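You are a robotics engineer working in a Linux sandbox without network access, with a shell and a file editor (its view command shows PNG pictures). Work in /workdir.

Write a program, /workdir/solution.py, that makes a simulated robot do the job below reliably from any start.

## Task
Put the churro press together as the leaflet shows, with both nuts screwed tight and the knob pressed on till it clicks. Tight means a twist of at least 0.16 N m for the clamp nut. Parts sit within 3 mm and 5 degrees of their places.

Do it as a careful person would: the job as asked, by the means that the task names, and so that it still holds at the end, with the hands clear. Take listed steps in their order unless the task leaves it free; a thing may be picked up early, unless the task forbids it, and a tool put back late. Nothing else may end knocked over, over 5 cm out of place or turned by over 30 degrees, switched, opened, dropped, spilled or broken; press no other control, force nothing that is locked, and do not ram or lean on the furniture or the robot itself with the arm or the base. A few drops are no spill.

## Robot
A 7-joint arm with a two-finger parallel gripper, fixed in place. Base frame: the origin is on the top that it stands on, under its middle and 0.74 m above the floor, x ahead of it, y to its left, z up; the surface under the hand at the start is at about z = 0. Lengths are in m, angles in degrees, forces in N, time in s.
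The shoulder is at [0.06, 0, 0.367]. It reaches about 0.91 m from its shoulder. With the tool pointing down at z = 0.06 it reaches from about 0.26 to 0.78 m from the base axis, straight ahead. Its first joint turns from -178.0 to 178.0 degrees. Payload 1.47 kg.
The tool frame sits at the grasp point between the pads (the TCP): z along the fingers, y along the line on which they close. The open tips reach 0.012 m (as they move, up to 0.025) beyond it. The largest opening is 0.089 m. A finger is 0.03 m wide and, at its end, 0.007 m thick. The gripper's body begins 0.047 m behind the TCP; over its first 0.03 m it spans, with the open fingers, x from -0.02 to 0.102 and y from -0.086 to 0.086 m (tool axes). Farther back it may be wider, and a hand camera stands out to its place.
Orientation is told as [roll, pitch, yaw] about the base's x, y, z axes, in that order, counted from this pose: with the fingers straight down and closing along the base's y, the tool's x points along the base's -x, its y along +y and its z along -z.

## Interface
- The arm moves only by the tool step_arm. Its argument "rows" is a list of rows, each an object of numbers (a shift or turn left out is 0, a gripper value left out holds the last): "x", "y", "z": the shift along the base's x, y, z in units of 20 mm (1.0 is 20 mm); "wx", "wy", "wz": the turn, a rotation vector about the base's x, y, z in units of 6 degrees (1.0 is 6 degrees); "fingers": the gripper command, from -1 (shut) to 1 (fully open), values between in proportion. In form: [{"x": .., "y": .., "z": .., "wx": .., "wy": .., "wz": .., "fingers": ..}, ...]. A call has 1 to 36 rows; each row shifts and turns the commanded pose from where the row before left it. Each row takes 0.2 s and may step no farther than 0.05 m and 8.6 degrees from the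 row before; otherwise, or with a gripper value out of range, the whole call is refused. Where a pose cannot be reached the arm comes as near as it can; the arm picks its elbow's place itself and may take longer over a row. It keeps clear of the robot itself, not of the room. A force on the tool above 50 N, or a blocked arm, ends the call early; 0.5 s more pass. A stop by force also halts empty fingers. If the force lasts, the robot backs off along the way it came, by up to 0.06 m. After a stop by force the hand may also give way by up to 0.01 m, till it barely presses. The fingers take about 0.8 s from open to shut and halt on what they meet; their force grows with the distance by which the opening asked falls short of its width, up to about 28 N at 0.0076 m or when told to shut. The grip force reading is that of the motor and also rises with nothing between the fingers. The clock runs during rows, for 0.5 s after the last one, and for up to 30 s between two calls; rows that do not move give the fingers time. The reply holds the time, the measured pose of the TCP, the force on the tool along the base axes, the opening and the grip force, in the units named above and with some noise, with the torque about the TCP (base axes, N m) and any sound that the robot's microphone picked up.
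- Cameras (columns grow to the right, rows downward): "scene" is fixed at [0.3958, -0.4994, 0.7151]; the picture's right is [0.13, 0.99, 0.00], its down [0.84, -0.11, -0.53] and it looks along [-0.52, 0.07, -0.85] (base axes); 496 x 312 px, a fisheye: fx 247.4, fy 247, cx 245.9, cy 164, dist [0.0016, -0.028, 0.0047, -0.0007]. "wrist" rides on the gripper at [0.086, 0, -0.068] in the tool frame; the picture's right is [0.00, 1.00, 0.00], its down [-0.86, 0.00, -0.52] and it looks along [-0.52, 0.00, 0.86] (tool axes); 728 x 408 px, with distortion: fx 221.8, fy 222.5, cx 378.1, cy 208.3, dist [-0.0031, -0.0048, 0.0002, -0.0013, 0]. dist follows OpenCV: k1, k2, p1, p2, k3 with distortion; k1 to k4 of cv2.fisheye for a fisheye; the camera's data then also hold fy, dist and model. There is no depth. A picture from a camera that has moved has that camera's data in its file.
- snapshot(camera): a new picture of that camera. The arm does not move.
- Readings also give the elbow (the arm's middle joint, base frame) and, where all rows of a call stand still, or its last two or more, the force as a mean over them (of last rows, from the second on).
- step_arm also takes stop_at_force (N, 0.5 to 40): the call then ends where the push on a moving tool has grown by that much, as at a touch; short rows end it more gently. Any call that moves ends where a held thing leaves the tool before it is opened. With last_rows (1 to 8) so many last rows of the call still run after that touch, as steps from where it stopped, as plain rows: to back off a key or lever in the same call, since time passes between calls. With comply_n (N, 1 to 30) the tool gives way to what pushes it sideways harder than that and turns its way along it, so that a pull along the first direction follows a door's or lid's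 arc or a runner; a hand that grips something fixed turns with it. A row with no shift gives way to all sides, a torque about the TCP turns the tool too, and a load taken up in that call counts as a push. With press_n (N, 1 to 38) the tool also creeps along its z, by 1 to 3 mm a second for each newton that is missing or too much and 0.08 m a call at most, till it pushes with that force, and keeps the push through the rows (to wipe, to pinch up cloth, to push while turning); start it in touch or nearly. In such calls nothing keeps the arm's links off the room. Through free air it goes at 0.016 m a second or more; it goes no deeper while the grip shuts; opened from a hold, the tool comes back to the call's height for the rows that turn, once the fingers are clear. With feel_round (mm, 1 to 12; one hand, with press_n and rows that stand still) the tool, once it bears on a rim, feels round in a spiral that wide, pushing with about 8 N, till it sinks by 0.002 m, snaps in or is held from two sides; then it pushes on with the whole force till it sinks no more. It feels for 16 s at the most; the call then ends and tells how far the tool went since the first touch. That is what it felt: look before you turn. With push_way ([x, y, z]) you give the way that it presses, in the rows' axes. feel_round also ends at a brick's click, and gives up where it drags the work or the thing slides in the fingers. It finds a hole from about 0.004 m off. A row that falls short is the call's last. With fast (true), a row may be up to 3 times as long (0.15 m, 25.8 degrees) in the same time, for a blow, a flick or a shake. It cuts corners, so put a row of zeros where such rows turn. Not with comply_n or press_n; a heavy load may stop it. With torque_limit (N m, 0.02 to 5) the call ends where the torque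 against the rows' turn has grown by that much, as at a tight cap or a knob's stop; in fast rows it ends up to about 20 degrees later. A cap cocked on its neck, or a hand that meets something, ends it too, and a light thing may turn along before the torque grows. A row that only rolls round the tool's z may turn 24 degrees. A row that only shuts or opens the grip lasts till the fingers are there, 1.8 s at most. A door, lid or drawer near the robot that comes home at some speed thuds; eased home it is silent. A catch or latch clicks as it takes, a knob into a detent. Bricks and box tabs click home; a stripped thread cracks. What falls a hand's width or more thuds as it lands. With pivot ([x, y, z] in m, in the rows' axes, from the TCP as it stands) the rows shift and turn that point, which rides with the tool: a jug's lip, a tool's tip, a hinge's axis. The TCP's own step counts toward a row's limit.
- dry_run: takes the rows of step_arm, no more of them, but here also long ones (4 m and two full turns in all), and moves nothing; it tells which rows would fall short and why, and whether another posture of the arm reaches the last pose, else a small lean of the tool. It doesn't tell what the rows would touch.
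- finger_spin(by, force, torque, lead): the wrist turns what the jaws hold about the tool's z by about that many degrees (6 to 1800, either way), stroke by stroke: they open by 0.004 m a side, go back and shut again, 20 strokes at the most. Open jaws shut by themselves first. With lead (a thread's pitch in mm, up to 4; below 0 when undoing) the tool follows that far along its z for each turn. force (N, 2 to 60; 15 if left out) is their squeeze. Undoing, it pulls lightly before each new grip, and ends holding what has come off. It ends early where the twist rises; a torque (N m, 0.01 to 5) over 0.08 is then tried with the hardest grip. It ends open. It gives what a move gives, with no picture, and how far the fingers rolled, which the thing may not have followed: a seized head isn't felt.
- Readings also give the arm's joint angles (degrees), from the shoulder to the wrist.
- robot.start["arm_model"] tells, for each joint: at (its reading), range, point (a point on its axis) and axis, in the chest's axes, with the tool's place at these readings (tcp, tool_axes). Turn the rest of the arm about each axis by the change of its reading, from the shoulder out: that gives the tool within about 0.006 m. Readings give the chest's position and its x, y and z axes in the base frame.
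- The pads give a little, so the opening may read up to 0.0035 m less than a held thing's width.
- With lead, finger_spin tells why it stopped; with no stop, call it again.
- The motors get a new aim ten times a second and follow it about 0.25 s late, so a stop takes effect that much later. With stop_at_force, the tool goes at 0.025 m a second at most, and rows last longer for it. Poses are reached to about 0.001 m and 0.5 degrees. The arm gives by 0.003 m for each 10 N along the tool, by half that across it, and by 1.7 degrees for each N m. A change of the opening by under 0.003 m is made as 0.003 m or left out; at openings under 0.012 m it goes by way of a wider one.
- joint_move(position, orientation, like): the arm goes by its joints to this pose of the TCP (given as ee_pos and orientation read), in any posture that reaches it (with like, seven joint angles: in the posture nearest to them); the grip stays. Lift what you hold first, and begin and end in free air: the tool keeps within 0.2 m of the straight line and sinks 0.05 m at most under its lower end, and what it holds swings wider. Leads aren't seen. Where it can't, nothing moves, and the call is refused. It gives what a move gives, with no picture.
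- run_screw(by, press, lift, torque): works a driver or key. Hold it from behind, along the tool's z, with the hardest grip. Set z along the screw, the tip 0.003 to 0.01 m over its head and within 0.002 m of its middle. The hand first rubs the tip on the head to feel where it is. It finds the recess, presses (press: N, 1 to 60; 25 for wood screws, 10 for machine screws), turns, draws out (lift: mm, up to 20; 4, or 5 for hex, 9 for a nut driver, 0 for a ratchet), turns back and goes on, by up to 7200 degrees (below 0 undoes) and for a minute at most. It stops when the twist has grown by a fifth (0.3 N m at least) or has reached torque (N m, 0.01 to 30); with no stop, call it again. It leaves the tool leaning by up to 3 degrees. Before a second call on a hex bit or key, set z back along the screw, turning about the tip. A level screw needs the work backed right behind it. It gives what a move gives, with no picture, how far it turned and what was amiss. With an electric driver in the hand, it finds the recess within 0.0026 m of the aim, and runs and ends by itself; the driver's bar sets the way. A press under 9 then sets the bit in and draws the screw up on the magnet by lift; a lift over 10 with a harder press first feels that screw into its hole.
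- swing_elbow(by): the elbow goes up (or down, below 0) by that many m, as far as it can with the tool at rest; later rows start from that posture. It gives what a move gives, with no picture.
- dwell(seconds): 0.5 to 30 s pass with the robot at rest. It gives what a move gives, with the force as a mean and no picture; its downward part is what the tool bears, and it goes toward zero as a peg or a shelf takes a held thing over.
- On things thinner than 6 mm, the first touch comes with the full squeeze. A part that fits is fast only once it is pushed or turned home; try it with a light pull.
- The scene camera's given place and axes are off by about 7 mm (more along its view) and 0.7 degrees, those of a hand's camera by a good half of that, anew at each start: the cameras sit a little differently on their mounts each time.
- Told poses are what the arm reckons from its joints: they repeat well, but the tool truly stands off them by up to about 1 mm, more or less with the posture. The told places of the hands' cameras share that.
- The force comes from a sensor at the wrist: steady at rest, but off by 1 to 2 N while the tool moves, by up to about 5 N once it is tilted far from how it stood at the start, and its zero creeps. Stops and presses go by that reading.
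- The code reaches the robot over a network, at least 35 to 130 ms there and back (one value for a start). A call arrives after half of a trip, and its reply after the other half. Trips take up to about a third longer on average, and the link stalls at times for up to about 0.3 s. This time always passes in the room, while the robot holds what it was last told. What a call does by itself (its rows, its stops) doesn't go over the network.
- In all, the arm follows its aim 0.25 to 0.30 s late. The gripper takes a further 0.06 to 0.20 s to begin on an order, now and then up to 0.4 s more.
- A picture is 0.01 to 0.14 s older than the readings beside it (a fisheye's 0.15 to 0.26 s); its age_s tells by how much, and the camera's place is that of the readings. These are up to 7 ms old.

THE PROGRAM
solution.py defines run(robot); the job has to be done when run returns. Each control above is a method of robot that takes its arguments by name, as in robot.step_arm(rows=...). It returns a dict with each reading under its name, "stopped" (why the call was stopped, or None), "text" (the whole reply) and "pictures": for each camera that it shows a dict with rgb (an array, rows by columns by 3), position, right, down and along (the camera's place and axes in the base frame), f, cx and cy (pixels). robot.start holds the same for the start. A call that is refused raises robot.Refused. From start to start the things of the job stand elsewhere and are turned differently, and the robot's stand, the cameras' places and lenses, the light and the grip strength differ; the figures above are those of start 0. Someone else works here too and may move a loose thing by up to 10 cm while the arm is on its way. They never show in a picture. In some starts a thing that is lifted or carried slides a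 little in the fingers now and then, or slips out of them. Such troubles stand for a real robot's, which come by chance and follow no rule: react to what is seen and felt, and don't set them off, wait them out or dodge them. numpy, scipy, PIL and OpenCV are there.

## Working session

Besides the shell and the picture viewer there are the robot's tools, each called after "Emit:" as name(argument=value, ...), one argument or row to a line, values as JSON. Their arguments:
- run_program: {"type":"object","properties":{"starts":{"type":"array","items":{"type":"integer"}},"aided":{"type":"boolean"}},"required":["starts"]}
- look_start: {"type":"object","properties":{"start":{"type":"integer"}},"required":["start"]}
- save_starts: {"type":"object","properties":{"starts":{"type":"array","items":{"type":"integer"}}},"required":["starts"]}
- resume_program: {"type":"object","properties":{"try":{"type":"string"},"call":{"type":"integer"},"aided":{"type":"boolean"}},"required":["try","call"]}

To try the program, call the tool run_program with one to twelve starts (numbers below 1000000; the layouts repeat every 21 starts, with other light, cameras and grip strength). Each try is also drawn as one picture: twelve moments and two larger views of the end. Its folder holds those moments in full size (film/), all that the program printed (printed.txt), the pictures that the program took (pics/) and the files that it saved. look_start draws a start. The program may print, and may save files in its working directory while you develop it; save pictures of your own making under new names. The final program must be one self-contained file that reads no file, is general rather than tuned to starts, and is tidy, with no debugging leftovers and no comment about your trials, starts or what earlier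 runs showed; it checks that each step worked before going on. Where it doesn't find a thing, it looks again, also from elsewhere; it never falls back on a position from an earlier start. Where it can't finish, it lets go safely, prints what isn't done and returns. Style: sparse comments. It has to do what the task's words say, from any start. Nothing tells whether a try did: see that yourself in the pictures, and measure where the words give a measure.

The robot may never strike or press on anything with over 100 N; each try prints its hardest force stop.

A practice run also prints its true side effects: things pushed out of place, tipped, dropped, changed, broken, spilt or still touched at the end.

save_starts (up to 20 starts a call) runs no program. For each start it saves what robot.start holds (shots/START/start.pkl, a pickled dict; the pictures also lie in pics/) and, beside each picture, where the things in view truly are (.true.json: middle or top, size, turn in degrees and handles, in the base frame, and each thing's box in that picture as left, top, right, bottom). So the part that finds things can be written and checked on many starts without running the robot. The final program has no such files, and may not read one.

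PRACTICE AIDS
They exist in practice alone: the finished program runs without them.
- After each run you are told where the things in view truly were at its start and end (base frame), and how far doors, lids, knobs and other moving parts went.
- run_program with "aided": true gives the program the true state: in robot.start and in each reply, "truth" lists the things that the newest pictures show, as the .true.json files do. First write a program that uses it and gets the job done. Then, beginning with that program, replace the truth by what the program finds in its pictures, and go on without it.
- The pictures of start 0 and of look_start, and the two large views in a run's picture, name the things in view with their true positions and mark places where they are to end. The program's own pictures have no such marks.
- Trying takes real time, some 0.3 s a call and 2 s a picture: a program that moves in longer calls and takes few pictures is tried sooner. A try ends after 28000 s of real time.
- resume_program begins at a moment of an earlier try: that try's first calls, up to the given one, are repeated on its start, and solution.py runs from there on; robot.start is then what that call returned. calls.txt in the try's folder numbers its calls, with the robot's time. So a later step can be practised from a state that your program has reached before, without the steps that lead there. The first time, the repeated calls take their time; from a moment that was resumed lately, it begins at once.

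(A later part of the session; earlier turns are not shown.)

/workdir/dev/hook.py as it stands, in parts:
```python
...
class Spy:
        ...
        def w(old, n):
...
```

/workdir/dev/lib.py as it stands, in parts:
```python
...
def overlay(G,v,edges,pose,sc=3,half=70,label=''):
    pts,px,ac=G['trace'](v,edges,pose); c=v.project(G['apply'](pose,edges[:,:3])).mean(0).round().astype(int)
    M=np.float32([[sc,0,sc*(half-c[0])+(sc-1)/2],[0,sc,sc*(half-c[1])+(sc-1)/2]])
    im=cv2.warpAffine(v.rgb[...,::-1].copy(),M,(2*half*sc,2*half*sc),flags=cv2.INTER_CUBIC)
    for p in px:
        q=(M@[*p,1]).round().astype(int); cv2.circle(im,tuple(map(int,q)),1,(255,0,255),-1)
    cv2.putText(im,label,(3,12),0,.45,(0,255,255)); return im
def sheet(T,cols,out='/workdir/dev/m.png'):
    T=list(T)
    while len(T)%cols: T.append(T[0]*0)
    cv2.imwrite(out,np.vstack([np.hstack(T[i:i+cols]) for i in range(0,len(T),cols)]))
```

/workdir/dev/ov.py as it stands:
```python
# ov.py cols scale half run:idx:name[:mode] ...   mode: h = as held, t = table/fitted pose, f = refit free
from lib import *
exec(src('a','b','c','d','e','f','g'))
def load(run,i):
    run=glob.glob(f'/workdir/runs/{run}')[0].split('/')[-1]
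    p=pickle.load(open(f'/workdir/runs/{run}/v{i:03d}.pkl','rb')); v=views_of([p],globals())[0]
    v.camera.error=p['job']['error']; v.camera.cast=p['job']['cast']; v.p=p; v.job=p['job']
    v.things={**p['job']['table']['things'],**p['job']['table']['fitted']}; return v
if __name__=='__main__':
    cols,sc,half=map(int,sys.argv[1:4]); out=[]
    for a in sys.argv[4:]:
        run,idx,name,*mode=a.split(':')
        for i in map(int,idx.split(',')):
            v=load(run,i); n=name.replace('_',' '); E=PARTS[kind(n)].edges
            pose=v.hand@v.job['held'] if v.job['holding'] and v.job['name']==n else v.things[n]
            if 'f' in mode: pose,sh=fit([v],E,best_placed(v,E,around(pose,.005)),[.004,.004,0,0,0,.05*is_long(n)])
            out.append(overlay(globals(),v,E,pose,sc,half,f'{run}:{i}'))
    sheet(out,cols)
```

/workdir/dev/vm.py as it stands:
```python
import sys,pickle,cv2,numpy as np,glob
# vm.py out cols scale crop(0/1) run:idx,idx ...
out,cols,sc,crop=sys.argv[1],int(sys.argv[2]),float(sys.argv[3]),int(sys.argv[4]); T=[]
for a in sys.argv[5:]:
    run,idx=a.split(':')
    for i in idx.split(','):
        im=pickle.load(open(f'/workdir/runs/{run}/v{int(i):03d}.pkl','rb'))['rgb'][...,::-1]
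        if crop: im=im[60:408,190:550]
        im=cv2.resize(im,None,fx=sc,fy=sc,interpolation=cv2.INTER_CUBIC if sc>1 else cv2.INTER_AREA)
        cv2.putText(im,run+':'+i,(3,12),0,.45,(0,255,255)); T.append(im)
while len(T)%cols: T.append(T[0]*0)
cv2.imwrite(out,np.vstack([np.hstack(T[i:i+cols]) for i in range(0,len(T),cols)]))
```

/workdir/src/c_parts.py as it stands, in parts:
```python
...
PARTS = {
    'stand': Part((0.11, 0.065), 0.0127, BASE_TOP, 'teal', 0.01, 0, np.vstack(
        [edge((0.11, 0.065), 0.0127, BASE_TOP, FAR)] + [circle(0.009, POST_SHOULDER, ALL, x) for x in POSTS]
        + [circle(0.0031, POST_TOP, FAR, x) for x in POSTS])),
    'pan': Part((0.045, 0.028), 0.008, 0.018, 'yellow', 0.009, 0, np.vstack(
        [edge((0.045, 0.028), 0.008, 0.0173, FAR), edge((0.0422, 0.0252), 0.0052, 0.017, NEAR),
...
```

Emit:
run_program(
  starts=[21,22,23,24,25,26,27,28,29,31,32,33],
  aided=true,
)

```text
start 21: the program ran to its end; ended at 995 s after 451 calls; force stops 0; side effects: none; picture: runs/022_start21/film.png
truly, at the start (base frame, m): press stand middle [0.278, -0.367, 0.122], turned 69.0 degrees; drip pan middle [0.289, -0.157, 0.009], turned -82.0 degrees; bridge plate middle [0.19, -0.118, 0.006], turned -80.0 degrees; nozzle holder middle [0.315, -0.005, 0.022], turned 0.0 degrees; star nozzle middle [0.395, -0.057, 0.019], turned -44.0 degrees; seal ring middle [0.333, 0.091, 0.004], turned -134.0 degrees; dough barrel middle [0.0, -0.453, 0.055], turned -7.0 degrees; dough plunger middle [0.607, -0.525, 0.076], turned 150.0 degrees; guide bar middle [0.287, -0.542, 0.007], turned 0.0 degrees; stop collar middle [0.213, -0.631, 0.006], turned -161.0 degrees; clamp nut middle [0.173, 0.064, 0.008], turned -139.0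 degrees; clamp nut middle [0.183, -0.694, 0.008], turned -103.0 degrees; palm knob middle [0.436, -0.705, 0.017], turned 167.0 degrees
truly, at the end (base frame, m): press stand middle [0.278, -0.367, 0.122], turned 69.0 degrees; drip pan middle [0.279, -0.366, 0.024], turned -111.0 degrees; bridge plate middle [0.278, -0.367, 0.081], turned -111.0 degrees; nozzle holder middle [0.278, -0.366, 0.095], turned -61.0 degrees; dough barrel middle [0.278, -0.366, 0.163], turned 38.0 degrees; dough plunger middle [0.277, -0.367, 0.184], turned 133.0 degrees; guide bar middle [0.278, -0.367, 0.225], turned 69.0 degrees; clamp nut middle [0.305, -0.294, 0.24], turned -14.0 degrees; clamp nut middle [0.25, -0.439, 0.24], turned -92.0 degrees; palm knob middle [0.277, -0.367, 0.265], turned 126.0 degrees

start 22: the program ran to its end; ended at 4 s after 2 calls; force stops 0; side effects: none; picture: runs/022_start22/film.png
truly, at the start (base frame, m): press stand middle [0.408, 0.029, 0.122], turned -133.0 degrees; drip pan middle [0.614, 0.191, 0.009], turned -36.0 degrees; bridge plate middle [0.513, 0.293, 0.006], turned -120.0 degrees; nozzle holder middle [0.835, 0.238, 0.022], turned 62.0 degrees; star nozzle middle [0.585, 0.011, 0.019], turned 16.0 degrees; seal ring middle [0.712, 0.222, 0.004], turned 109.0 degrees; dough barrel middle [0.5, -0.144, 0.055], turned -133.0 degrees; dough plunger middle [0.465, -0.248, 0.076], turned 97.0 degrees; guide bar middle [0.181, -0.282, 0.007], turned 111.0 degrees; stop collar middle [0.481, -0.047, 0.006], turned -51.0 degrees; clamp nut middle [0.762, 0.366, 0.008], turned -61.0 degrees; clamp nut middle [0.227, -0.016, 0.008], turned 56.0 degrees; palm knob middle [0.317, -0.184, 0.017], turned -81.0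 degrees; nozzle rest middle [0.668, 0.095, 0.016], turned 45.0 degrees; churro press leaflet middle [0.8, -0.037, 0.133], turned -135.0 degrees
truly, at the end (base frame, m): press stand middle [0.408, 0.029, 0.122], turned -133.0 degrees; drip pan middle [0.614, 0.191, 0.009], turned -36.0 degrees; bridge plate middle [0.513, 0.293, 0.006], turned -120.0 degrees; nozzle holder middle [0.835, 0.238, 0.022], turned 62.0 degrees; star nozzle middle [0.585, 0.011, 0.019], turned 16.0 degrees; seal ring middle [0.712, 0.222, 0.004], turned 109.0 degrees; dough barrel middle [0.5, -0.144, 0.055], turned -133.0 degrees; dough plunger middle [0.465, -0.248, 0.076], turned 97.0 degrees; guide bar middle [0.181, -0.282, 0.007], turned 111.0 degrees; stop collar middle [0.481, -0.047, 0.006], turned -51.0 degrees; clamp nut middle [0.762, 0.366, 0.008], turned -61.0 degrees; clamp nut middle [0.227, -0.016, 0.008], turned 56.0 degrees; palm knob middle [0.317, -0.184, 0.017], turned -81.0 degrees
<run_path>.Failed: the arm did not get where it should

start 23: the program ran to its end; ended at 4 s after 2 calls; force stops 0; side effects: none; picture: runs/022_start23/film.png
truly, at the start (base frame, m): press stand middle [0.503, -0.044, 0.122], turned 138.0 degrees; drip pan middle [0.349, 0.115, 0.009], turned -53.0 degrees; bridge plate middle [0.232, -0.012, 0.006], turned -25.0 degrees; nozzle holder middle [0.189, 0.271, 0.022], turned -158.0 degrees; star nozzle middle [0.226, 0.353, 0.019], turned 34.0 degrees; seal ring middle [0.295, 0.227, 0.004], turned 31.0 degrees; dough barrel middle [0.578, -0.257, 0.055], turned 85.0 degrees; dough plunger middle [0.676, -0.152, 0.076], turned -47.0 degrees; guide bar middle [0.619, -0.345, 0.007], turned 55.0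 degrees; stop collar middle [0.638, -0.001, 0.006], turned -109.0 degrees; clamp nut middle [0.315, 0.318, 0.008], turned 2.0 degrees; clamp nut middle [0.343, -0.237, 0.008], turned 35.0 degrees; palm knob middle [0.82, -0.299, 0.017], turned 112.0 degrees; nozzle rest middle [0.4, 0.173, 0.016], turned 135.0 degrees; churro press leaflet middle [0.537, 0.296, 0.133], turned -46.0 degrees
truly, at the end (base frame, m): press stand middle [0.503, -0.044, 0.122], turned 138.0 degrees; drip pan middle [0.349, 0.115, 0.009], turned -53.0 degrees; bridge plate middle [0.232, -0.012, 0.006], turned -25.0 degrees; nozzle holder middle [0.189, 0.271, 0.022], turned -158.0 degrees; star nozzle middle [0.226, 0.353, 0.019], turned 34.0 degrees; seal ring middle [0.295, 0.227, 0.004], turned 31.0 degrees; dough barrel middle [0.578, -0.257, 0.055], turned 85.0 degrees; dough plunger middle [0.676, -0.152, 0.076], turned -47.0 degrees; guide bar middle [0.619, -0.345, 0.007], turned 55.0 degrees; stop collar middle [0.638, -0.001, 0.006], turned -109.0 degrees; clamp nut middle [0.315, 0.318, 0.008], turned 2.0 degrees; clamp nut middle [0.343, -0.237, 0.008], turned 35.0 degrees; palm knob middle [0.82, -0.299, 0.017], turned 112.0 degrees
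<run_path>.Failed: the arm did not get where it should

start 24: the program ran to its end; ended at 4 s after 2 calls; force stops 0; side effects: none; picture: runs/022_start24/film.png
truly, at the start (base frame, m): press stand middle [0.478, 0.041, 0.122], turned -139.0 degrees; drip pan middle [0.737, 0.147, 0.009], turned -158.0 degrees; bridge plate middle [0.489, 0.313, 0.006], turned -159.0 degrees; nozzle holder middle [0.623, 0.225, 0.022], turned 121.0 degrees; star nozzle middle [0.637, 0.405, 0.019], turned 22.0 degrees; seal ring middle [0.711, 0.36, 0.004], turned 74.0 degrees; dough barrel middle [0.538, -0.142, 0.055], turned -68.0 degrees; dough plunger middle [0.373, -0.122, 0.076], turned 28.0 degrees; guide bar middle [0.299, -0.216, 0.007], turned -42.0 degrees; stop collar middle [0.543, -0.234, 0.006], turned -150.0 degrees; clamp nut middle [0.565, -0.02, 0.008], turned 47.0 degrees; clamp nut middle [0.258, -0.022, 0.008], turned 31.0 degrees; palm knob middle [0.364, -0.376, 0.017], turned -111.0 degrees; nozzle rest middle [0.668, 0.095, 0.016], turned 45.0 degrees; churro press leaflet middle [0.818, 0.006, 0.133], turned -136.0 degrees
truly, at the end (base frame, m): press stand middle [0.478, 0.041, 0.122], turned -139.0 degrees; drip pan middle [0.737, 0.147, 0.009], turned -158.0 degrees; bridge plate middle [0.489, 0.313, 0.006], turned -159.0 degrees; nozzle holder middle [0.623, 0.225, 0.022], turned 121.0 degrees; star nozzle middle [0.637, 0.405, 0.019], turned 22.0 degrees; seal ring middle [0.711, 0.36, 0.004], turned 74.0 degrees; dough barrel middle [0.538, -0.142, 0.055], turned -68.0 degrees; dough plunger middle [0.373, -0.122, 0.076], turned 28.0 degrees; guide bar middle [0.299, -0.216, 0.007], turned -42.0 degrees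; stop collar middle [0.543, -0.234, 0.006], turned -150.0 degrees; clamp nut middle [0.565, -0.02, 0.008], turned 47.0 degrees; clamp nut middle [0.258, -0.022, 0.008], turned 31.0 degrees; palm knob middle [0.364, -0.376, 0.017], turned -111.0 degrees
<run_path>.Failed: the arm did not get where it should

start 25: the program ran to its end; ended at 1013 s after 475 calls; force stops 0; side effects: none; picture: runs/022_start25/film.png
truly, at the start (base frame, m): press stand middle [0.506, 0.167, 0.122], turned -58.0 degrees; drip pan middle [0.31, 0.082, 0.009], turned -21.0 degrees; bridge plate middle [0.356, -0.056, 0.006], turned 22.0 degrees; nozzle holder middle [0.195, 0.254, 0.022], turned 18.0 degrees; star nozzle middle [0.318, 0.254, 0.023], turned -13.0 degrees; seal ring middle [0.049, 0.238, 0.004], turned -20.0 degrees; dough barrel middle [0.713, 0.256, 0.055], turned -20.0 degrees; dough plunger middle [0.769, 0.352, 0.076], turned -93.0 degrees; guide bar middle [0.77, 0.092, 0.007], turned -163.0 degrees; stop collar middle [0.587, -0.013, 0.006], turned 114.0 degrees; clamp nut middle [0.193, 0.103, 0.008], turned -124.0 degrees; clamp nut middle [0.704, 0.331, 0.008], turned -114.0 degrees; palm knob middle [0.67, -0.16, 0.017], turned -145.0 degrees; churro press leaflet middle [0.288, 0.443, 0.133], turned -2.0 degrees; nozzle rest middle [0.318, 0.254, 0.016], turned 167.0 degrees
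truly, at the end (base frame, m): press stand middle [0.506, 0.167, 0.122], turned -58.0 degrees; drip pan middle [0.506, 0.165, 0.024], turned -58.0 degrees; bridge plate middle [0.506, 0.167, 0.081], turned -58.0 degrees; nozzle holder middle [0.507, 0.167, 0.095], turned -45.0 degrees; dough barrel middle [0.507, 0.168, 0.163], turned -27.0 degrees; dough plunger middle [0.507, 0.168, 0.184], turned -110.0 degrees; guide bar middle [0.507, 0.167, 0.225], turned 122.0 degrees; stop collar middle [0.507, 0.168, 0.238], turned 134.0 degrees; clamp nut middle [0.465, 0.233, 0.24], turned -125.0 degrees; clamp nut middle [0.548, 0.101, 0.24], turned -12.0 degrees; palm knob middle [0.507, 0.168, 0.265], turned -109.0 degrees; nozzle rest middle [0.318, 0.254, 0.016], turned 167.0 degrees

start 26: the program ran to its end; ended at 911 s after 412 calls; force stops 0; side effects: none; picture: runs/022_start26/film.png
truly, at the start (base frame, m): press stand middle [0.305, -0.16, 0.122], turned -90.0 degrees; drip pan middle [0.287, 0.026, 0.009], turned 108.0 degrees; bridge plate middle [0.182, 0.129, 0.006], turned -104.0 degrees; nozzle holder middle [0.397, 0.125, 0.022], turned 163.0 degrees; star nozzle middle [0.45, -0.258, 0.019], turned -144.0 degrees; seal ring middle [0.409, 0.24, 0.004], turned 159.0 degrees; dough barrel middle [0.219, -0.339, 0.055], turned 172.0 degrees; dough plunger middle [0.52, -0.371, 0.076], turned 138.0 degrees; guide bar middle [0.199, -0.519, 0.007], turned 137.0 degrees; stop collar middle [0.326, -0.506, 0.006], turned -151.0 degrees; clamp nut middle [0.341, 0.223, 0.008], turned -86.0 degrees; clamp nut middle [0.416, -0.118, 0.008], turned -149.0 degrees; palm knob middle [0.415, -0.034, 0.017], turned -75.0 degrees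; churro press leaflet middle [0.592, 0.04, 0.133], turned -90.0 degrees; nozzle rest middle [0.405, 0.04, 0.016], turned 90.0 degrees
truly, at the end (base frame, m): press stand middle [0.305, -0.16, 0.122], turned -90.0 degrees; drip pan middle [0.305, -0.161, 0.024], turned 90.0 degrees; bridge plate middle [0.305, -0.159, 0.081], turned 90.0 degrees; nozzle holder middle [0.304, -0.159, 0.095], turned 112.0 degrees; dough barrel middle [0.305, -0.16, 0.163], turned -162.0 degrees; dough plunger middle [0.305, -0.161, 0.184], turned 148.0 degrees; guide bar middle [0.305, -0.16, 0.225], turned 90.0 degrees; stop collar middle [0.305, -0.16, 0.238], turned -128.0 degrees; clamp nut middle [0.305, -0.238, 0.24], turned -171.0 degrees; clamp nut middle [0.305, -0.082, 0.24], turned -84.0 degrees; palm knob middle [0.305, -0.161, 0.265], turned -105.0 degrees

start 27: the program ran to its end; ended at 881 s after 402 calls; force stops 0; side effects: none; picture: runs/022_start27/film.png
truly, at the start (base frame, m): press stand middle [0.302, 0.233, 0.122], turned -92.0 degrees; drip pan middle [0.417, 0.537, 0.009], turned 145.0 degrees; bridge plate middle [0.113, 0.475, 0.006], turned -61.0 degrees; nozzle holder middle [0.245, 0.459, 0.022], turned -51.0 degrees; star nozzle middle [0.301, 0.605, 0.019], turned 2.0 degrees; seal ring middle [0.293, 0.698, 0.004], turned -33.0 degrees; dough barrel middle [0.181, -0.19, 0.055], turned 46.0 degrees; dough plunger middle [0.4, 0.059, 0.076], turned 58.0 degrees; guide bar middle [0.319, -0.043, 0.007], turned -159.0 degrees; stop collar middle [0.529, 0.177, 0.006], turned -64.0 degrees; clamp nut middle [0.34, 0.416, 0.008], turned -174.0 degrees; clamp nut middle [0.448, -0.074, 0.008], turned 78.0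 degrees; palm knob middle [0.434, 0.365, 0.017], turned -67.0 degrees; churro press leaflet middle [0.589, 0.448, 0.133], turned -90.0 degrees; nozzle rest middle [0.405, 0.44, 0.016], turned 90.0 degrees
truly, at the end (base frame, m): press stand middle [0.302, 0.233, 0.122], turned -92.0 degrees; drip pan middle [0.301, 0.233, 0.024], turned 88.0 degrees; bridge plate middle [0.301, 0.233, 0.081], turned -92.0 degrees; nozzle holder middle [0.3, 0.233, 0.095], turned -83.0 degrees; dough barrel middle [0.301, 0.233, 0.163], turned 145.0 degrees; guide bar middle [0.301, 0.233, 0.225], turned -92.0 degrees; clamp nut middle [0.299, 0.155, 0.24], turned 165.0 degrees; clamp nut middle [0.304, 0.31, 0.24], turned -12.0 degrees; palm knob middle [0.302, 0.234, 0.265], turned -84.0 degrees

start 28: the program ran to its end; ended at 762 s after 304 calls; force stops 0; side effects: none; picture: runs/022_start28/film.png
truly, at the start (base frame, m): press stand middle [0.256, 0.1, 0.122], turned 165.0 degrees; drip pan middle [0.219, 0.405, 0.009], turned 129.0 degrees; nozzle holder middle [0.278, 0.521, 0.022], turned -165.0 degrees; star nozzle middle [0.216, 0.281, 0.019], turned -106.0 degrees; seal ring middle [0.357, 0.372, 0.004], turned -164.0 degrees; dough barrel middle [0.444, -0.206, 0.055], turned -102.0 degrees; dough plunger middle [0.354, -0.149, 0.076], turned -14.0 degrees; guide bar middle [0.064, -0.323, 0.007], turned -159.0 degrees; stop collar middle [0.344, -0.062, 0.006], turned -27.0 degrees; clamp nut middle [0.0, -0.174, 0.008], turned 117.0 degrees; palm knob middle [0.321, -0.268, 0.017], turned 124.0 degrees; churro press leaflet middle [0.543, 0.313, 0.133], turned -89.0 degrees; nozzle rest middle [0.355, 0.29, 0.016], turned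 90.0 degrees
truly, at the end (base frame, m): press stand middle [0.256, 0.1, 0.122], turned 165.0 degrees; drip pan middle [0.255, 0.1, 0.024], turned -15.0 degrees; bridge plate middle [0.257, 0.1, 0.081], turned 165.0 degrees; nozzle holder middle [0.257, 0.1, 0.095], turned 161.0 degrees; dough barrel middle [0.258, 0.1, 0.163], turned -47.0 degrees; dough plunger middle [0.258, 0.1, 0.184], turned 41.0 degrees; guide bar middle [0.256, 0.1, 0.225], turned -14.0 degrees; stop collar middle [0.344, -0.062, 0.006], turned -27.0 degrees; clamp nut middle [0.073, 0.511, 0.008], turned -152.0 degrees; clamp nut middle [0.337, 0.082, 0.247], turned 73.0 degrees; palm knob middle [0.321, -0.268, 0.017], turned 124.0 degrees; nozzle rest middle [0.355, 0.29, 0.016], turned 90.0 degrees; churro press leaflet middle [0.543, 0.313, 0.133], turned -89.0 degrees
<run_path>.Failed: there is no room to take the second nut

start 29: the program ran to its end; ended at 256 s after 161 calls; force stops 0; side effects: none; picture: runs/022_start29/film.png
truly, at the start (base frame, m): press stand middle [0.284, -0.351, 0.122], turned -85.0 degrees; drip pan middle [0.285, -0.087, 0.009], turned 98.0 degrees; bridge plate middle [0.123, -0.221, 0.006], turned -89.0 degrees; nozzle holder middle [0.406, 0.045, 0.022], turned 144.0 degrees; star nozzle middle [0.411, -0.26, 0.019], turned -69.0 degrees; seal ring middle [0.425, -0.087, 0.004], turned 131.0 degrees; dough barrel middle [0.43, -0.493, 0.055], turned -163.0 degrees; dough plunger middle [0.422, -0.719, 0.076], turned -128.0 degrees; guide bar middle [0.078, -0.524, 0.007], turned 14.0 degrees; stop collar middle [0.239, -0.614, 0.006], turned -107.0 degrees; clamp nut middle [0.184, -0.011, 0.008], turned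 -91.0 degrees; clamp nut middle [0.24, -0.528, 0.008], turned -41.0 degrees; palm knob middle [0.326, -0.522, 0.017], turned 167.0 degrees; nozzle rest middle [0.405, -0.16, 0.016], turned 90.0 degrees; churro press leaflet middle [0.592, -0.16, 0.133], turned -90.0 degrees
truly, at the end (base frame, m): press stand middle [0.284, -0.351, 0.122], turned -85.0 degrees; drip pan middle [0.284, -0.351, 0.024], turned 95.0 degrees; bridge plate middle [0.285, -0.351, 0.081], turned -85.0 degrees; nozzle holder middle [0.286, -0.352, 0.095], turned 59.0 degrees; star nozzle middle [0.405, -0.347, 0.019], turned 57.0 degrees; seal ring middle [0.425, -0.087, 0.004], turned 131.0 degrees; dough barrel middle [0.43, -0.493, 0.055], turned -163.0 degrees; dough plunger middle [0.422, -0.719, 0.076], turned -128.0 degrees; guide bar middle [0.078, -0.524, 0.007], turned 14.0 degrees; stop collar middle [0.239, -0.614, 0.006], turned -107.0 degrees; clamp nut middle [0.184, -0.011, 0.008], turned -91.0 degrees; clamp nut middle [0.24, -0.528, 0.008], turned -41.0 degrees; palm knob middle [0.326, -0.522, 0.017], turned 167.0 degrees; nozzle rest middle [0.405, -0.16, 0.016], turned 90.0 degrees; churro press leaflet middle [0.592, -0.16, 0.133], turned -90.0 degrees
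<run_path>.Failed: the nozzle could not be taken

start 31: the program ran to its end; ended at 937 s after 399 calls; force stops 0; side effects: none; picture: runs/022_start31/film.png
truly, at the start (base frame, m): press stand middle [0.291, -0.044, 0.122], turned -84.0 degrees; drip pan middle [0.396, 0.307, 0.009], turned -168.0 degrees; bridge plate middle [0.176, 0.216, 0.006], turned -77.0 degrees; nozzle holder middle [0.462, 0.411, 0.022], turned -164.0 degrees; star nozzle middle [0.43, 0.014, 0.019], turned -77.0 degrees; seal ring middle [0.341, 0.203, 0.004], turned 173.0 degrees; dough barrel middle [0.442, -0.122, 0.055], turned -171.0 degrees; dough plunger middle [0.212, -0.212, 0.076], turned 113.0 degrees; guide bar middle [0.236, -0.447, 0.007], turned -105.0 degrees; stop collar middle [0.503, -0.152, 0.006], turned -94.0 degrees; clamp nut middle [0.264, 0.205, 0.008], turned -18.0 degrees; clamp nut middle [0.278, -0.217, 0.008], turned 119.0 degrees; palm knob middle [0.357, -0.251, 0.017], turned -136.0 degrees; churro press leaflet middle [0.598, 0.148, 0.133], turned -90.0 degrees; nozzle rest middle [0.405, 0.14, 0.016], turned 90.0 degrees
truly, at the end (base frame, m): press stand middle [0.291, -0.044, 0.122], turned -84.0 degrees; drip pan middle [0.291, -0.045, 0.024], turned 96.0 degrees; bridge plate middle [0.291, -0.044, 0.081], turned 96.0 degrees; nozzle holder middle [0.291, -0.044, 0.095], turned 113.0 degrees; dough barrel middle [0.291, -0.045, 0.163], turned -175.0 degrees; dough plunger middle [0.291, -0.046, 0.184], turned 156.0 degrees; guide bar middle [0.291, -0.045, 0.225], turned -84.0 degrees; stop collar middle [0.291, -0.045, 0.238], turned -86.0 degrees; clamp nut middle [0.283, 0.034, 0.24], turned -58.0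 degrees; clamp nut middle [0.299, -0.121, 0.24], turned 136.0 degrees; palm knob middle [0.291, -0.046, 0.265], turned -105.0 degrees

start 32: the program ran to its end; ended at 529 s after 316 calls; force stops 0; side effects: churro yoke is still touched; picture: runs/022_start32/film.png
truly, at the start (base frame, m): press stand middle [0.289, 0.213, 0.122], turned -81.0 degrees; drip pan middle [0.432, 0.234, 0.009], turned -2.0 degrees; bridge plate middle [0.098, 0.463, 0.006], turned -113.0 degrees; nozzle holder middle [0.306, 0.69, 0.022], turned 26.0 degrees; star nozzle middle [0.323, 0.436, 0.019], turned 97.0 degrees; seal ring middle [0.33, 0.519, 0.004], turned -126.0 degrees; dough barrel middle [0.504, 0.039, 0.055], turned 69.0 degrees; dough plunger middle [0.462, 0.145, 0.076], turned -100.0 degrees; guide bar middle [0.253, -0.129, 0.007], turned 97.0 degrees; stop collar middle [0.458, -0.034, 0.006], turned 13.0 degrees; clamp nut middle [0.446, 0.341, 0.008], turned 76.0 degrees; clamp nut middle [0.378, -0.215, 0.008], turned 120.0 degrees; palm knob middle [0.384, 0.048, 0.017], turned 169.0 degrees; nozzle rest middle [0.405, 0.44, 0.016], turned 90.0 degrees; churro press leaflet middle [0.592, 0.44, 0.133], turned -90.0 degrees
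truly, at the end (base frame, m): press stand middle [0.289, 0.213, 0.122], turned -81.0 degrees; drip pan middle [0.289, 0.214, 0.024], turned -81.0 degrees; bridge plate middle [0.289, 0.213, 0.081], turned -81.0 degrees; nozzle holder middle [0.289, 0.214, 0.095], turned -13.0 degrees; dough barrel middle [0.29, 0.214, 0.163], turned 114.0 degrees; guide bar middle [0.29, 0.216, 0.267], turned -80.0 degrees; stop collar middle [0.458, -0.034, 0.006], turned 13.0 degrees; clamp nut middle [0.446, 0.341, 0.008], turned 76.0 degrees; clamp nut middle [0.378, -0.215, 0.008], turned 120.0 degrees; palm knob middle [0.384, 0.048, 0.017], turned 169.0 degrees; nozzle rest middle [0.405, 0.44, 0.016], turned 90.0 degrees; churro press leaflet middle [0.592, 0.44, 0.133], turned -90.0 degrees
<run_path>.Failed: the bar does not go in

start 33: the program ran to its end; ended at 825 s after 475 calls; force stops 0; side effects: none; picture: runs/022_start33/film.png
truly, at the start (base frame, m): press stand middle [0.445, 0.091, 0.122], turned -141.0 degrees; drip pan middle [0.662, 0.397, 0.009], turned -11.0 degrees; bridge plate middle [0.498, 0.406, 0.006], turned -135.0 degrees; nozzle holder middle [0.779, 0.306, 0.022], turned -153.0 degrees; star nozzle middle [0.553, 0.243, 0.019], turned 87.0 degrees; seal ring middle [0.738, 0.229, 0.004], turned -55.0 degrees; dough barrel middle [0.386, -0.108, 0.055], turned 1.0 degrees; dough plunger middle [0.237, 0.163, 0.076], turned -179.0 degrees; guide bar middle [0.155, -0.144, 0.007], turned 36.0 degrees; stop collar middle [0.2, -0.233, 0.006], turned 150.0 degrees; clamp nut middle [0.57, 0.051, 0.008], turned -150.0 degrees; clamp nut middle [0.312, -0.058, 0.008], turned 57.0 degrees; palm knob middle [0.491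, -0.088, 0.017], turned -41.0 degrees
truly, at the end (base frame, m): press stand middle [0.445, 0.091, 0.122], turned -141.0 degrees; drip pan middle [0.445, 0.092, 0.024], turned 38.0 degrees; bridge plate middle [0.445, 0.091, 0.081], turned -142.0 degrees; nozzle holder middle [0.445, 0.091, 0.095], turned -174.0 degrees; dough barrel middle [0.445, 0.092, 0.163], turned 30.0 degrees; dough plunger middle [0.445, 0.092, 0.184], turned 149.0 degrees; guide bar middle [0.445, 0.091, 0.225], turned 39.0 degrees; stop collar middle [0.2, -0.233, 0.006], turned 150.0 degrees; clamp nut middle [0.384, 0.042, 0.24], turned 136.0 degrees; clamp nut middle [0.312, -0.058, 0.008], turned 57.0 degrees; palm knob middle [0.491, -0.088, 0.017], turned -41.0 degrees; nozzle rest middle [0.668, 0.166, 0.016], turned 45.0 degrees
<run_path>.Failed: there is no room to take the second nut
```

```bash
cd /workdir; ./S '022*'; cut -c1-500 runs/022_start22/log.txt | head -5; grep -A12 '> screw_down' runs/022_start28/log.txt | grep finge | sed -E 's/ J \[[^]]*\]//' | cut -c1-330;  grep -B4 '> screw_down' runs/022_start28/log.txt | cut -c1-200
```

```text
== 022_start21 12 parts; 
   feel:pan aside:plate slid:plate rehover:holder slid:holder slid:holder slid:ring aside:plunger slid:plunger aside:bar nolocate:bar rehover:bar slid:bar aside:secondnut slid:collar slid:collar aside:knob slid:knob
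== 022_start22 0 parts; <run_path>.Failed: the arm did not get where it should
  
== 022_start23 0 parts; <run_path>.Failed: the arm did not get where it should
  
== 022_start24 0 parts; <run_path>.Failed: the arm did not get where it should
  
== 022_start25 12 parts; 
  LOST plate #78 thud [0.4414, 0.0371, 0.3303] [-0
   search:plate aside:ring slid:barrel aside:plunger aside:bar slid:bar aside:firstnut aside:secondnut slid:collar slid:knob
== 022_start26 12 parts; 
   aside:plate slid:holder slid:ring slid:barrel slid:bar aside:secondnut slid:collar slid:collar aside:knob slid:knob
== 022_start27 12 parts; 
   slid:plate slid:nozzle aside:ring aside:barrel slid:barrel feel:barrel slid:barrel slid:bar aside:firstnut slid:collar
== 022_start28 10 parts; <run_path>.Failed: there is no room to take the second nut
   slid:plate slid:ring feel:bar slid:bar aside:firstnut
== 022_start29 4 parts; <run_path>.Failed: the nozzle could not be taken
   feel:holder slid:holder noclose:nozzle rehover:nozzle noclose:nozzle noclose:nozzle
== 022_start31 12 parts; 
  LOST plunger #218  [0.2105, -0.2115, 0.1962] [0
   aside:plate search:plunger slid:bar slid:collar slid:knob
== 022_start32 8 parts; <run_path>.Failed: the bar does not go in
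  LOST holder #102  [0.2434, 0.6029, 0.1016] [0.
   aside:holder search:holder aside:holder feel:bar feel:bar feel:bar feel:bar feel:bar feel:bar
== 022_start33 10 parts; <run_path>.Failed: there is no room to take the second nut
  LOST plate #72 thud [0.4876, 0.385, 0.3297] [-0.
  LOST plate #113  [0.4786, 0.4173, 0.2246] [-0
  LOST bar #356 thud [0.2549, -0.2011, 0.2428] [-
   slid:pan search:plate search:plate aside:holder aside:ring slid:plunger aside:bar search:bar slid:bar nolocate:firstnut rehover:firstnut aside:firstnut
> get_bearings
   #1 step_ 1 t 0.8 [0.4979, -0.0071, 0.3099] [0.0, 0.0, -0.1] F [0.1, 0.0, 0.1] M [0.01, 0.02, 0.0] op 0.0888 0.1 J [-90, 40, 103, 122, -41, 74, -149] 
> survey
   #2 step_ 14 t 3.9 [0.3647, -0.1923, 0.4201] [0.1, -0.2, 39.3] F [0.0, -0.3, -0.3] M [0.05, -0.01, 0.0] op 0.0888 0.2 J [-72, 104, 156, 113, -72, 156, -175] ["out of reach, approached as far as the arm can: row 12 (row 12: the arm would meet the robot's body; short by 0.021 m and 4.0 degrees)"]
! survey Failed the arm did not get where it should
   #282 finge 1800 15 0.25 1.25 t 479.0 [0.3322, 0.0811, 0.2728] [-0.3, 0.0, 14.6] F [0.0, -0.5, -0.2] M [0.08, 0.0, -0.01] op 0.0475 0.0 ['fingers rolled: 901.0', 'strokes: 6']
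   #283 finge 1800 15 0.25 1.25 t 548.1 [0.3316, 0.0806, 0.2732] [0.6, 0.0, 14.4] F [-0.1, -0.1, 0.1] M [0.02, -0.01, -0.01] op 0.0479 0.0 ['fingers rolled: 900.0', 'strokes: 6']
   #284 finge 1800 15 0.25 1.25 t 617.8 [0.3327, 0.0815, 0.2733] [1.1, 0.2, 13.6] F [0.1, -0.3, 0.1] M [0.04, 0.01, -0.01] op 0.0475 0.0 ['fingers rolled: 900.0', 'strokes: 6']
   #285 finge 1800 15 0.25 1.25 t 687.2 [0.3314, 0.0802, 0.2729] [1.4, 0.1, 13.0] F [0.1, -0.6, -0.1] M [0.08, 0.02, -0.01] op 0.0479 0.1 ['fingers rolled: 900.0', 'strokes: 6']
   #286 finge 1800 15 0.25 1.25 t 756.1 [0.3325, 0.0804, 0.2733] [1.9, 0.4, 12.7] F [-0.1, -0.8, 0.1] M [0.13, -0.03, -0.01] op 0.0475 0.1 ['fingers rolled: 900.0', 'strokes: 6']
   #280 step_ 4 t 417.2 [0.3301, 0.0804, 0.2853] [0.3, -0.1, -164.3] F [-0.2, -0.3, -0.2] M [0.05, -0.03, 0.0] op 0.032 27.9 J [16, -36, 1, 156, 0, 60, 1] 
> lower <331.7 80.4 233.0 h120.6 t0.0> 0.245 0.239
   #281 step_ 17 2.5 t 419.6 [0.3312, 0.0806, 0.273] [0.3, -0.1, -164.8] F [-0.5, -0.6, 0.7] M [0.09, -0.06, 0.0] op 0.032 28.0 J [16, -35, 1, 157, 0, 58, 1] ["stop 9: FORCE lies on the row's line, as
< lower False <332.5 80.3 244.6 h120.3 t0.1>
> screw_down
```

```bash
cd /workdir; ./L 022_start29 'fit_part nozzle' 45 160 | grep -v dry; ./L 022_start32 'verify plunger' 100 200 | grep -E 'verify|lower|held|step_ 2 3|picture v06' | head -30
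```

```text
> fit_part nozzle
> take nozzle
> hover_over nozzle
   #123 step_ 8 t 213.1 [0.4113, -0.2575, 0.2805] [0.0, -0.1, 149.7] F [-0.5, 0.6, 0.2] M [-0.1, -0.08, 0.0] op 0.0707 0.0 
   #124 joint t 214.2 [0.4113, -0.2583, 0.2803] [0.0, -0.1, 150.2] F [-0.2, 0.6, 0.1] M [-0.07, -0.04, 0.0] op 0.0707 0.0 
   #125 picture v031
   #126 step_ 1 t 215.6 [0.4114, -0.2581, 0.2803] [0.0, -0.1, 150.2] F [-0.4, 0.7, 0.0] M [-0.1, -0.06, 0.0] op 0.0622 0.0 
   #127 step_ 6 t 217.4 [0.4117, -0.2582, 0.1076] [0.0, -0.1, 150.2] F [-0.2, 0.4, 0.2] M [-0.07, -0.03, 0.0] op 0.0622 0.0 
   #128 picture v032
> locate v32 nozzle
< locate <411.3 -258.9 0.0 h0.0 t0.0>
< hover_over (<411.3 -258.9 47.9 h-30.0 t0.0> True)
> close_on nozzle (<411.3 -258.9 47.9 h-30.0 t0.0> True)
   #129 step_ 1 t 218.5 [0.4114, -0.2588, 0.0933] [0.0, -0.1, 150.1] F [-0.3, 0.3, 0.7] M [-0.05, -0.06, 0.0] op 0.0622 0.0 
   #130 step_ 13 4 t 221.8 [0.4114, -0.2593, 0.0476] [0.0, -0.1, 150.2] F [-0.3, 0.4, 0.2] M [-0.06, -0.05, 0.0] op 0.0622 0.2 
   #131 step_ 1 t 223.0 [0.4113, -0.2593, 0.0476] [0.0, -0.1, 149.7] F [-0.2, 0.7, 0.2] M [-0.1, -0.03, 0.01] op 0.0381 0.1 
   #132 step_ 1 t 224.3 [0.4113, -0.2593, 0.0476] [0.0, -0.1, 149.7] F [-0.1, 0.6, 0.1] M [-0.09, -0.02, 0.01] op 0.0622 0.1 
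   #133 step_ 2 t 225.3 [0.411, -0.259, 0.1073] [0.0, 0.0, 149.7] F [-0.2, 0.9, -0.1] M [-0.13, -0.03, 0.0] op 0.0622 0.0 
< close_on False <-3.6 0.8 46.2 h30.0 t0.2>
> hover_over nozzle
   #135 step_ 6 t 227.3 [0.4109, -0.259, 0.2791] [0.0, -0.1, 149.7] F [-0.1, 0.3, 0.0] M [-0.04, -0.01, -0.01] op 0.0622 0.0 
   #136 joint t 228.5 [0.4109, -0.2589, 0.2802] [0.0, -0.1, 150.2] F [-0.2, 0.3, 0.1] M [-0.04, -0.02, 0.0] op 0.0622 0.0 
   #137 picture v033
< hover_over None
> hover_over nozzle
   #139 step_ 4 t 230.4 [0.4099, -0.3459, 0.2796] [0.0, 0.1, 134.9] F [-0.2, 0.4, -0.2] M [-0.06, -0.03, -0.01] op 0.0622 0.1 
   #140 joint t 231.7 [0.41, -0.3459, 0.2798] [0.1, 0.2, 135.0] F [-0.2, 0.6, 0.2] M [-0.09, -0.03, 0.0] op 0.0622 0.0 
   #141 picture v034
   #142 step_ 1 t 232.8 [0.4101, -0.3459, 0.2797] [0.1, 0.2, 135.0] F [-0.3, 0.6, 0.2] M [-0.09, -0.04, 0.0] op 0.0622 0.0 
   #143 step_ 6 t 234.7 [0.4102, -0.3453, 0.1077] [0.1, 0.1, 135.0] F [-0.4, 0.5, 0.2] M [-0.08, -0.05, 0.0] op 0.0622 0.1 
   #144 picture v035
> locate v35 nozzle
< locate <412.0 -350.0 0.0 h0.0 t0.0>
< hover_over (<412.0 -350.0 47.9 h-45.0 t0.0> True)
> close_on nozzle (<412.0 -350.0 47.9 h-45.0 t0.0> True)
   #145 step_ 1 t 235.9 [0.4121, -0.3499, 0.0927] [0.1, 0.2, 135.0] F [-0.4, 0.3, 0.3] M [-0.04, -0.07, 0.01] op 0.0622 0.0 
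   #146 step_ 13 4 t 239.2 [0.4119, -0.3496, 0.0489] [0.1, -0.3, 135.0] F [-0.6, 0.4, 0.3] M [-0.06, -0.09, 0.0] op 0.0622 0.0 
   #147 step_ 1 t 240.4 [0.4119, -0.3496, 0.0489] [0.1, -0.3, 135.0] F [-0.6, 0.5, 0.4] M [-0.08, -0.09, 0.0] op 0.0381 0.0 
   #148 step_ 1 t 241.7 [0.412, -0.3496, 0.0489] [0.1, -0.3, 135.0] F [-0.5, 0.5, 0.3] M [-0.08, -0.07, 0.0] op 0.0622 0.1 
   #149 step_ 2 t 242.8 [0.4107, -0.3498, 0.1081] [0.1, -0.3, 135.1] F [-0.2, 0.5, -0.1] M [-0.08, -0.03, -0.01] op 0.0622 0.0 
< close_on False <-3.6 0.8 46.2 h30.0 t0.2>
> hover_over nozzle
   #151 step_ 6 t 244.8 [0.4116, -0.3497, 0.2809] [0.1, -0.2, 135.0] F [-0.3, 0.3, 0.0] M [-0.04, -0.05, 0.0] op 0.0622 0.1 
   #152 picture v036
   #153 step_ 1 t 245.9 [0.4119, -0.3501, 0.2805] [0.1, -0.3, 135.0] F [0.0, 0.6, -0.1] M [-0.09, 0.0, -0.01] op 0.0622 0.1 
> verify plunger
   #265 picture v064
< verify (<291.2 215.1 109.0 h29.0 t0.0> 0.875)
   #270 picture v065
   #273 picture v066
   #277 picture v067
   #284 picture v068
> check_held v68
< check_held False <-0.5 0.4 27.3 h180.0 t0.4>
> lower <291.2 215.1 219.0 h-81.0 t0.0> 0.261 0.253
< lower False <291.7 215.2 259.7 h-80.9 t0.1>
   #287 picture v069
> check_held v69
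< check_held False <-0.5 0.4 27.3 h180.0 t0.4>
   #288 step_ 2 3 3 t 431.2 [0.2935, 0.2158, 0.2874] [0.4, 0.4, -82.3] F [-0.6, 0.6, 0.5] M [-0.09, -0.01, 0.0] op 0.0358 28.1 ['the tool went since the first touch: [0.0026, 0.0, 0.0002]']
> check_held v70
< check_held False <-0.5 0.4 27.3 h180.0 t0.4>
> lower <291.2 215.1 219.0 h-81.0 t0.0> 0.261 0.253
< lower False <290.7 214.5 259.7 h-80.0 t0.3>
> check_held v71
< check_held False <-0.5 0.4 27.3 h180.0 t0.4>
   #293 step_ 2 3 3 t 450.6 [0.293, 0.215, 0.2872] [0.1, 0.2, -80.9] F [-0.6, 0.5, 0.5] M [-0.06, -0.01, -0.01] op 0.0358 28.7 ['the tool went since the first touch: [0.0022, -0.0004, 0.0002]']
> check_held v72
< check_held False <-0.5 0.4 27.3 h180.0 t0.4>
> lower <291.2 215.1 219.0 h-81.0 t0.0> 0.261 0.253
< lower False <291.5 215.6 259.7 h-80.2 t0.2>
> check_held v73
< check_held False <-0.5 0.4 27.3 h180.0 t0.4>
   #298 step_ 2 3 3 t 469.9 [0.2936, 0.216, 0.287] [0.1, 0.2, -80.7] F [-0.4, 0.6, 0.4] M [-0.09, 0.02, 0.0] op 0.0358 27.4 ['the tool went since the first touch: [0.0027, 0.0001, 0.0001]']
> check_held v74
```

```bash
cd /workdir/dev; python3 ov.py 3 3 80 022_start32:63,64:plunger 022_start32:69:bar 022_start29:31,32,35:nozzle; python3 vm.py w0.png 2 1 0 022_start32:64,69 022_start29:33,35; python3 - <<'E'
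from ov import *
for i in (64,68,69,70):
    v=load('022_start32',i); print(i,[(t['name'],t['centre']) for t in v.p['truth'] if t['name'] in('dough plunger','guide bar','dough barrel')])
E
```

```text
64 [('dough barrel', [0.29, 0.214, 0.163]), ('dough plunger', [0.291, 0.214, 0.184]), ('guide bar', [0.253, -0.129, 0.007])]
68 [('dough barrel', [0.29, 0.214, 0.163]), ('dough plunger', [0.291, 0.214, 0.184]), ('guide bar', [0.291, 0.218, 0.293])]
69 [('dough barrel', [0.29, 0.214, 0.163]), ('dough plunger', [0.291, 0.214, 0.184]), ('guide bar', [0.291, 0.218, 0.267])]
70 [('dough barrel', [0.29, 0.214, 0.163]), ('dough plunger', [0.292, 0.214, 0.184]), ('guide bar', [0.294, 0.218, 0.267])]
```

View /workdir/dev/w0.png

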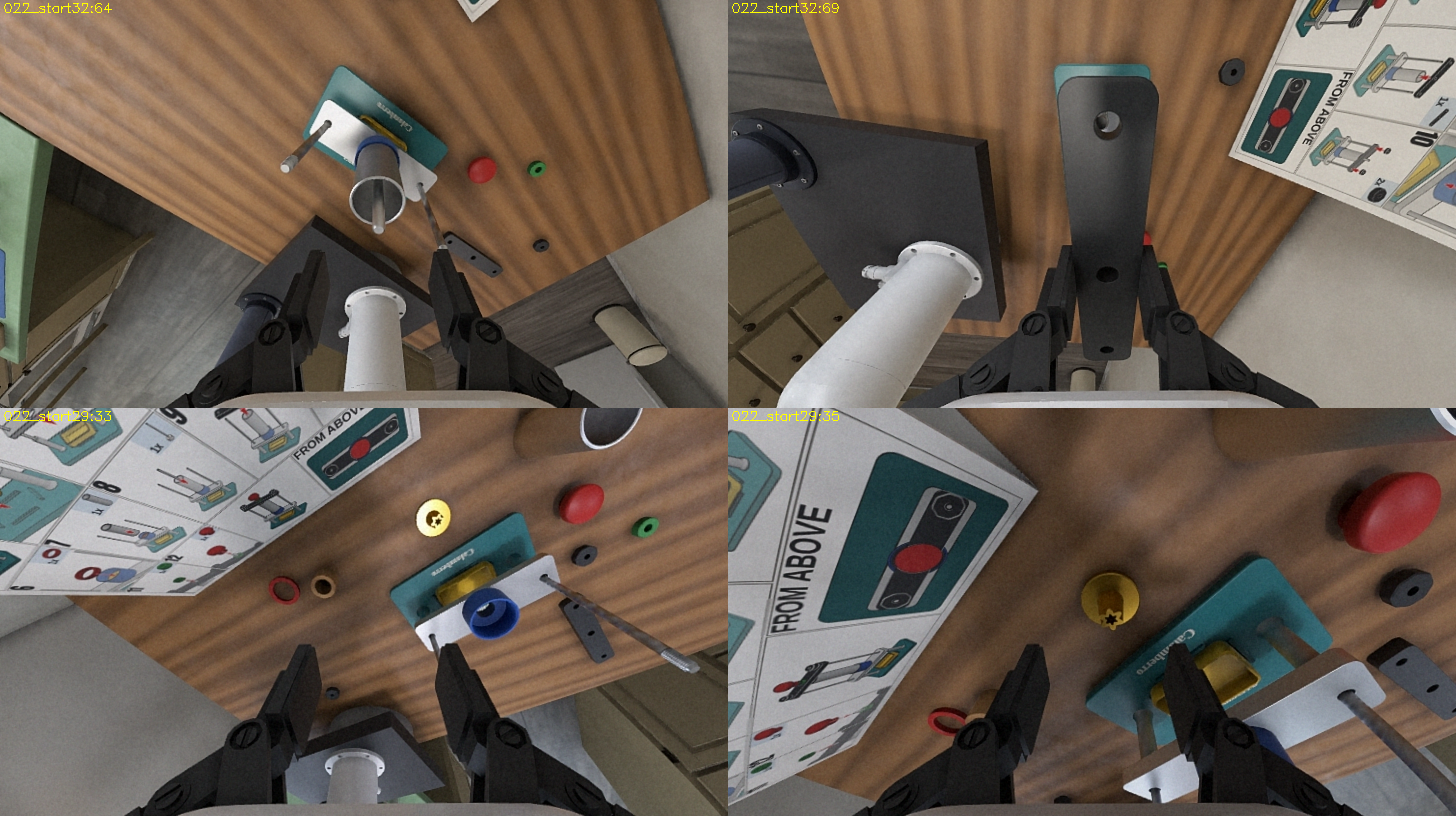

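```bash
cd /workdir/dev; python3 ov.py 3 2 170 022_start32:66,67,69:bar:h 2>&1 | tail -1; python3 - <<'E'
from ov import *
v=load('022_start32',67); w=load('022_start32',69); held=w.job['held']; E_=PARTS['bar'].edges
print([(t['name'],t['centre']) for t in v.p['truth'] if t['name'] in('guide bar',)], (v.hand@held)[:3,3], v.things['bar'][:3,3])
sheet([overlay(globals(),u,E_,u.hand@held,3,160) for u in (v,w)],2)
E
```

```text
[('guide bar', [0.252, -0.129, 0.007])] [ 0.251  -0.1263  0.    ] [ 0.2521 -0.1282  0.    ]
```

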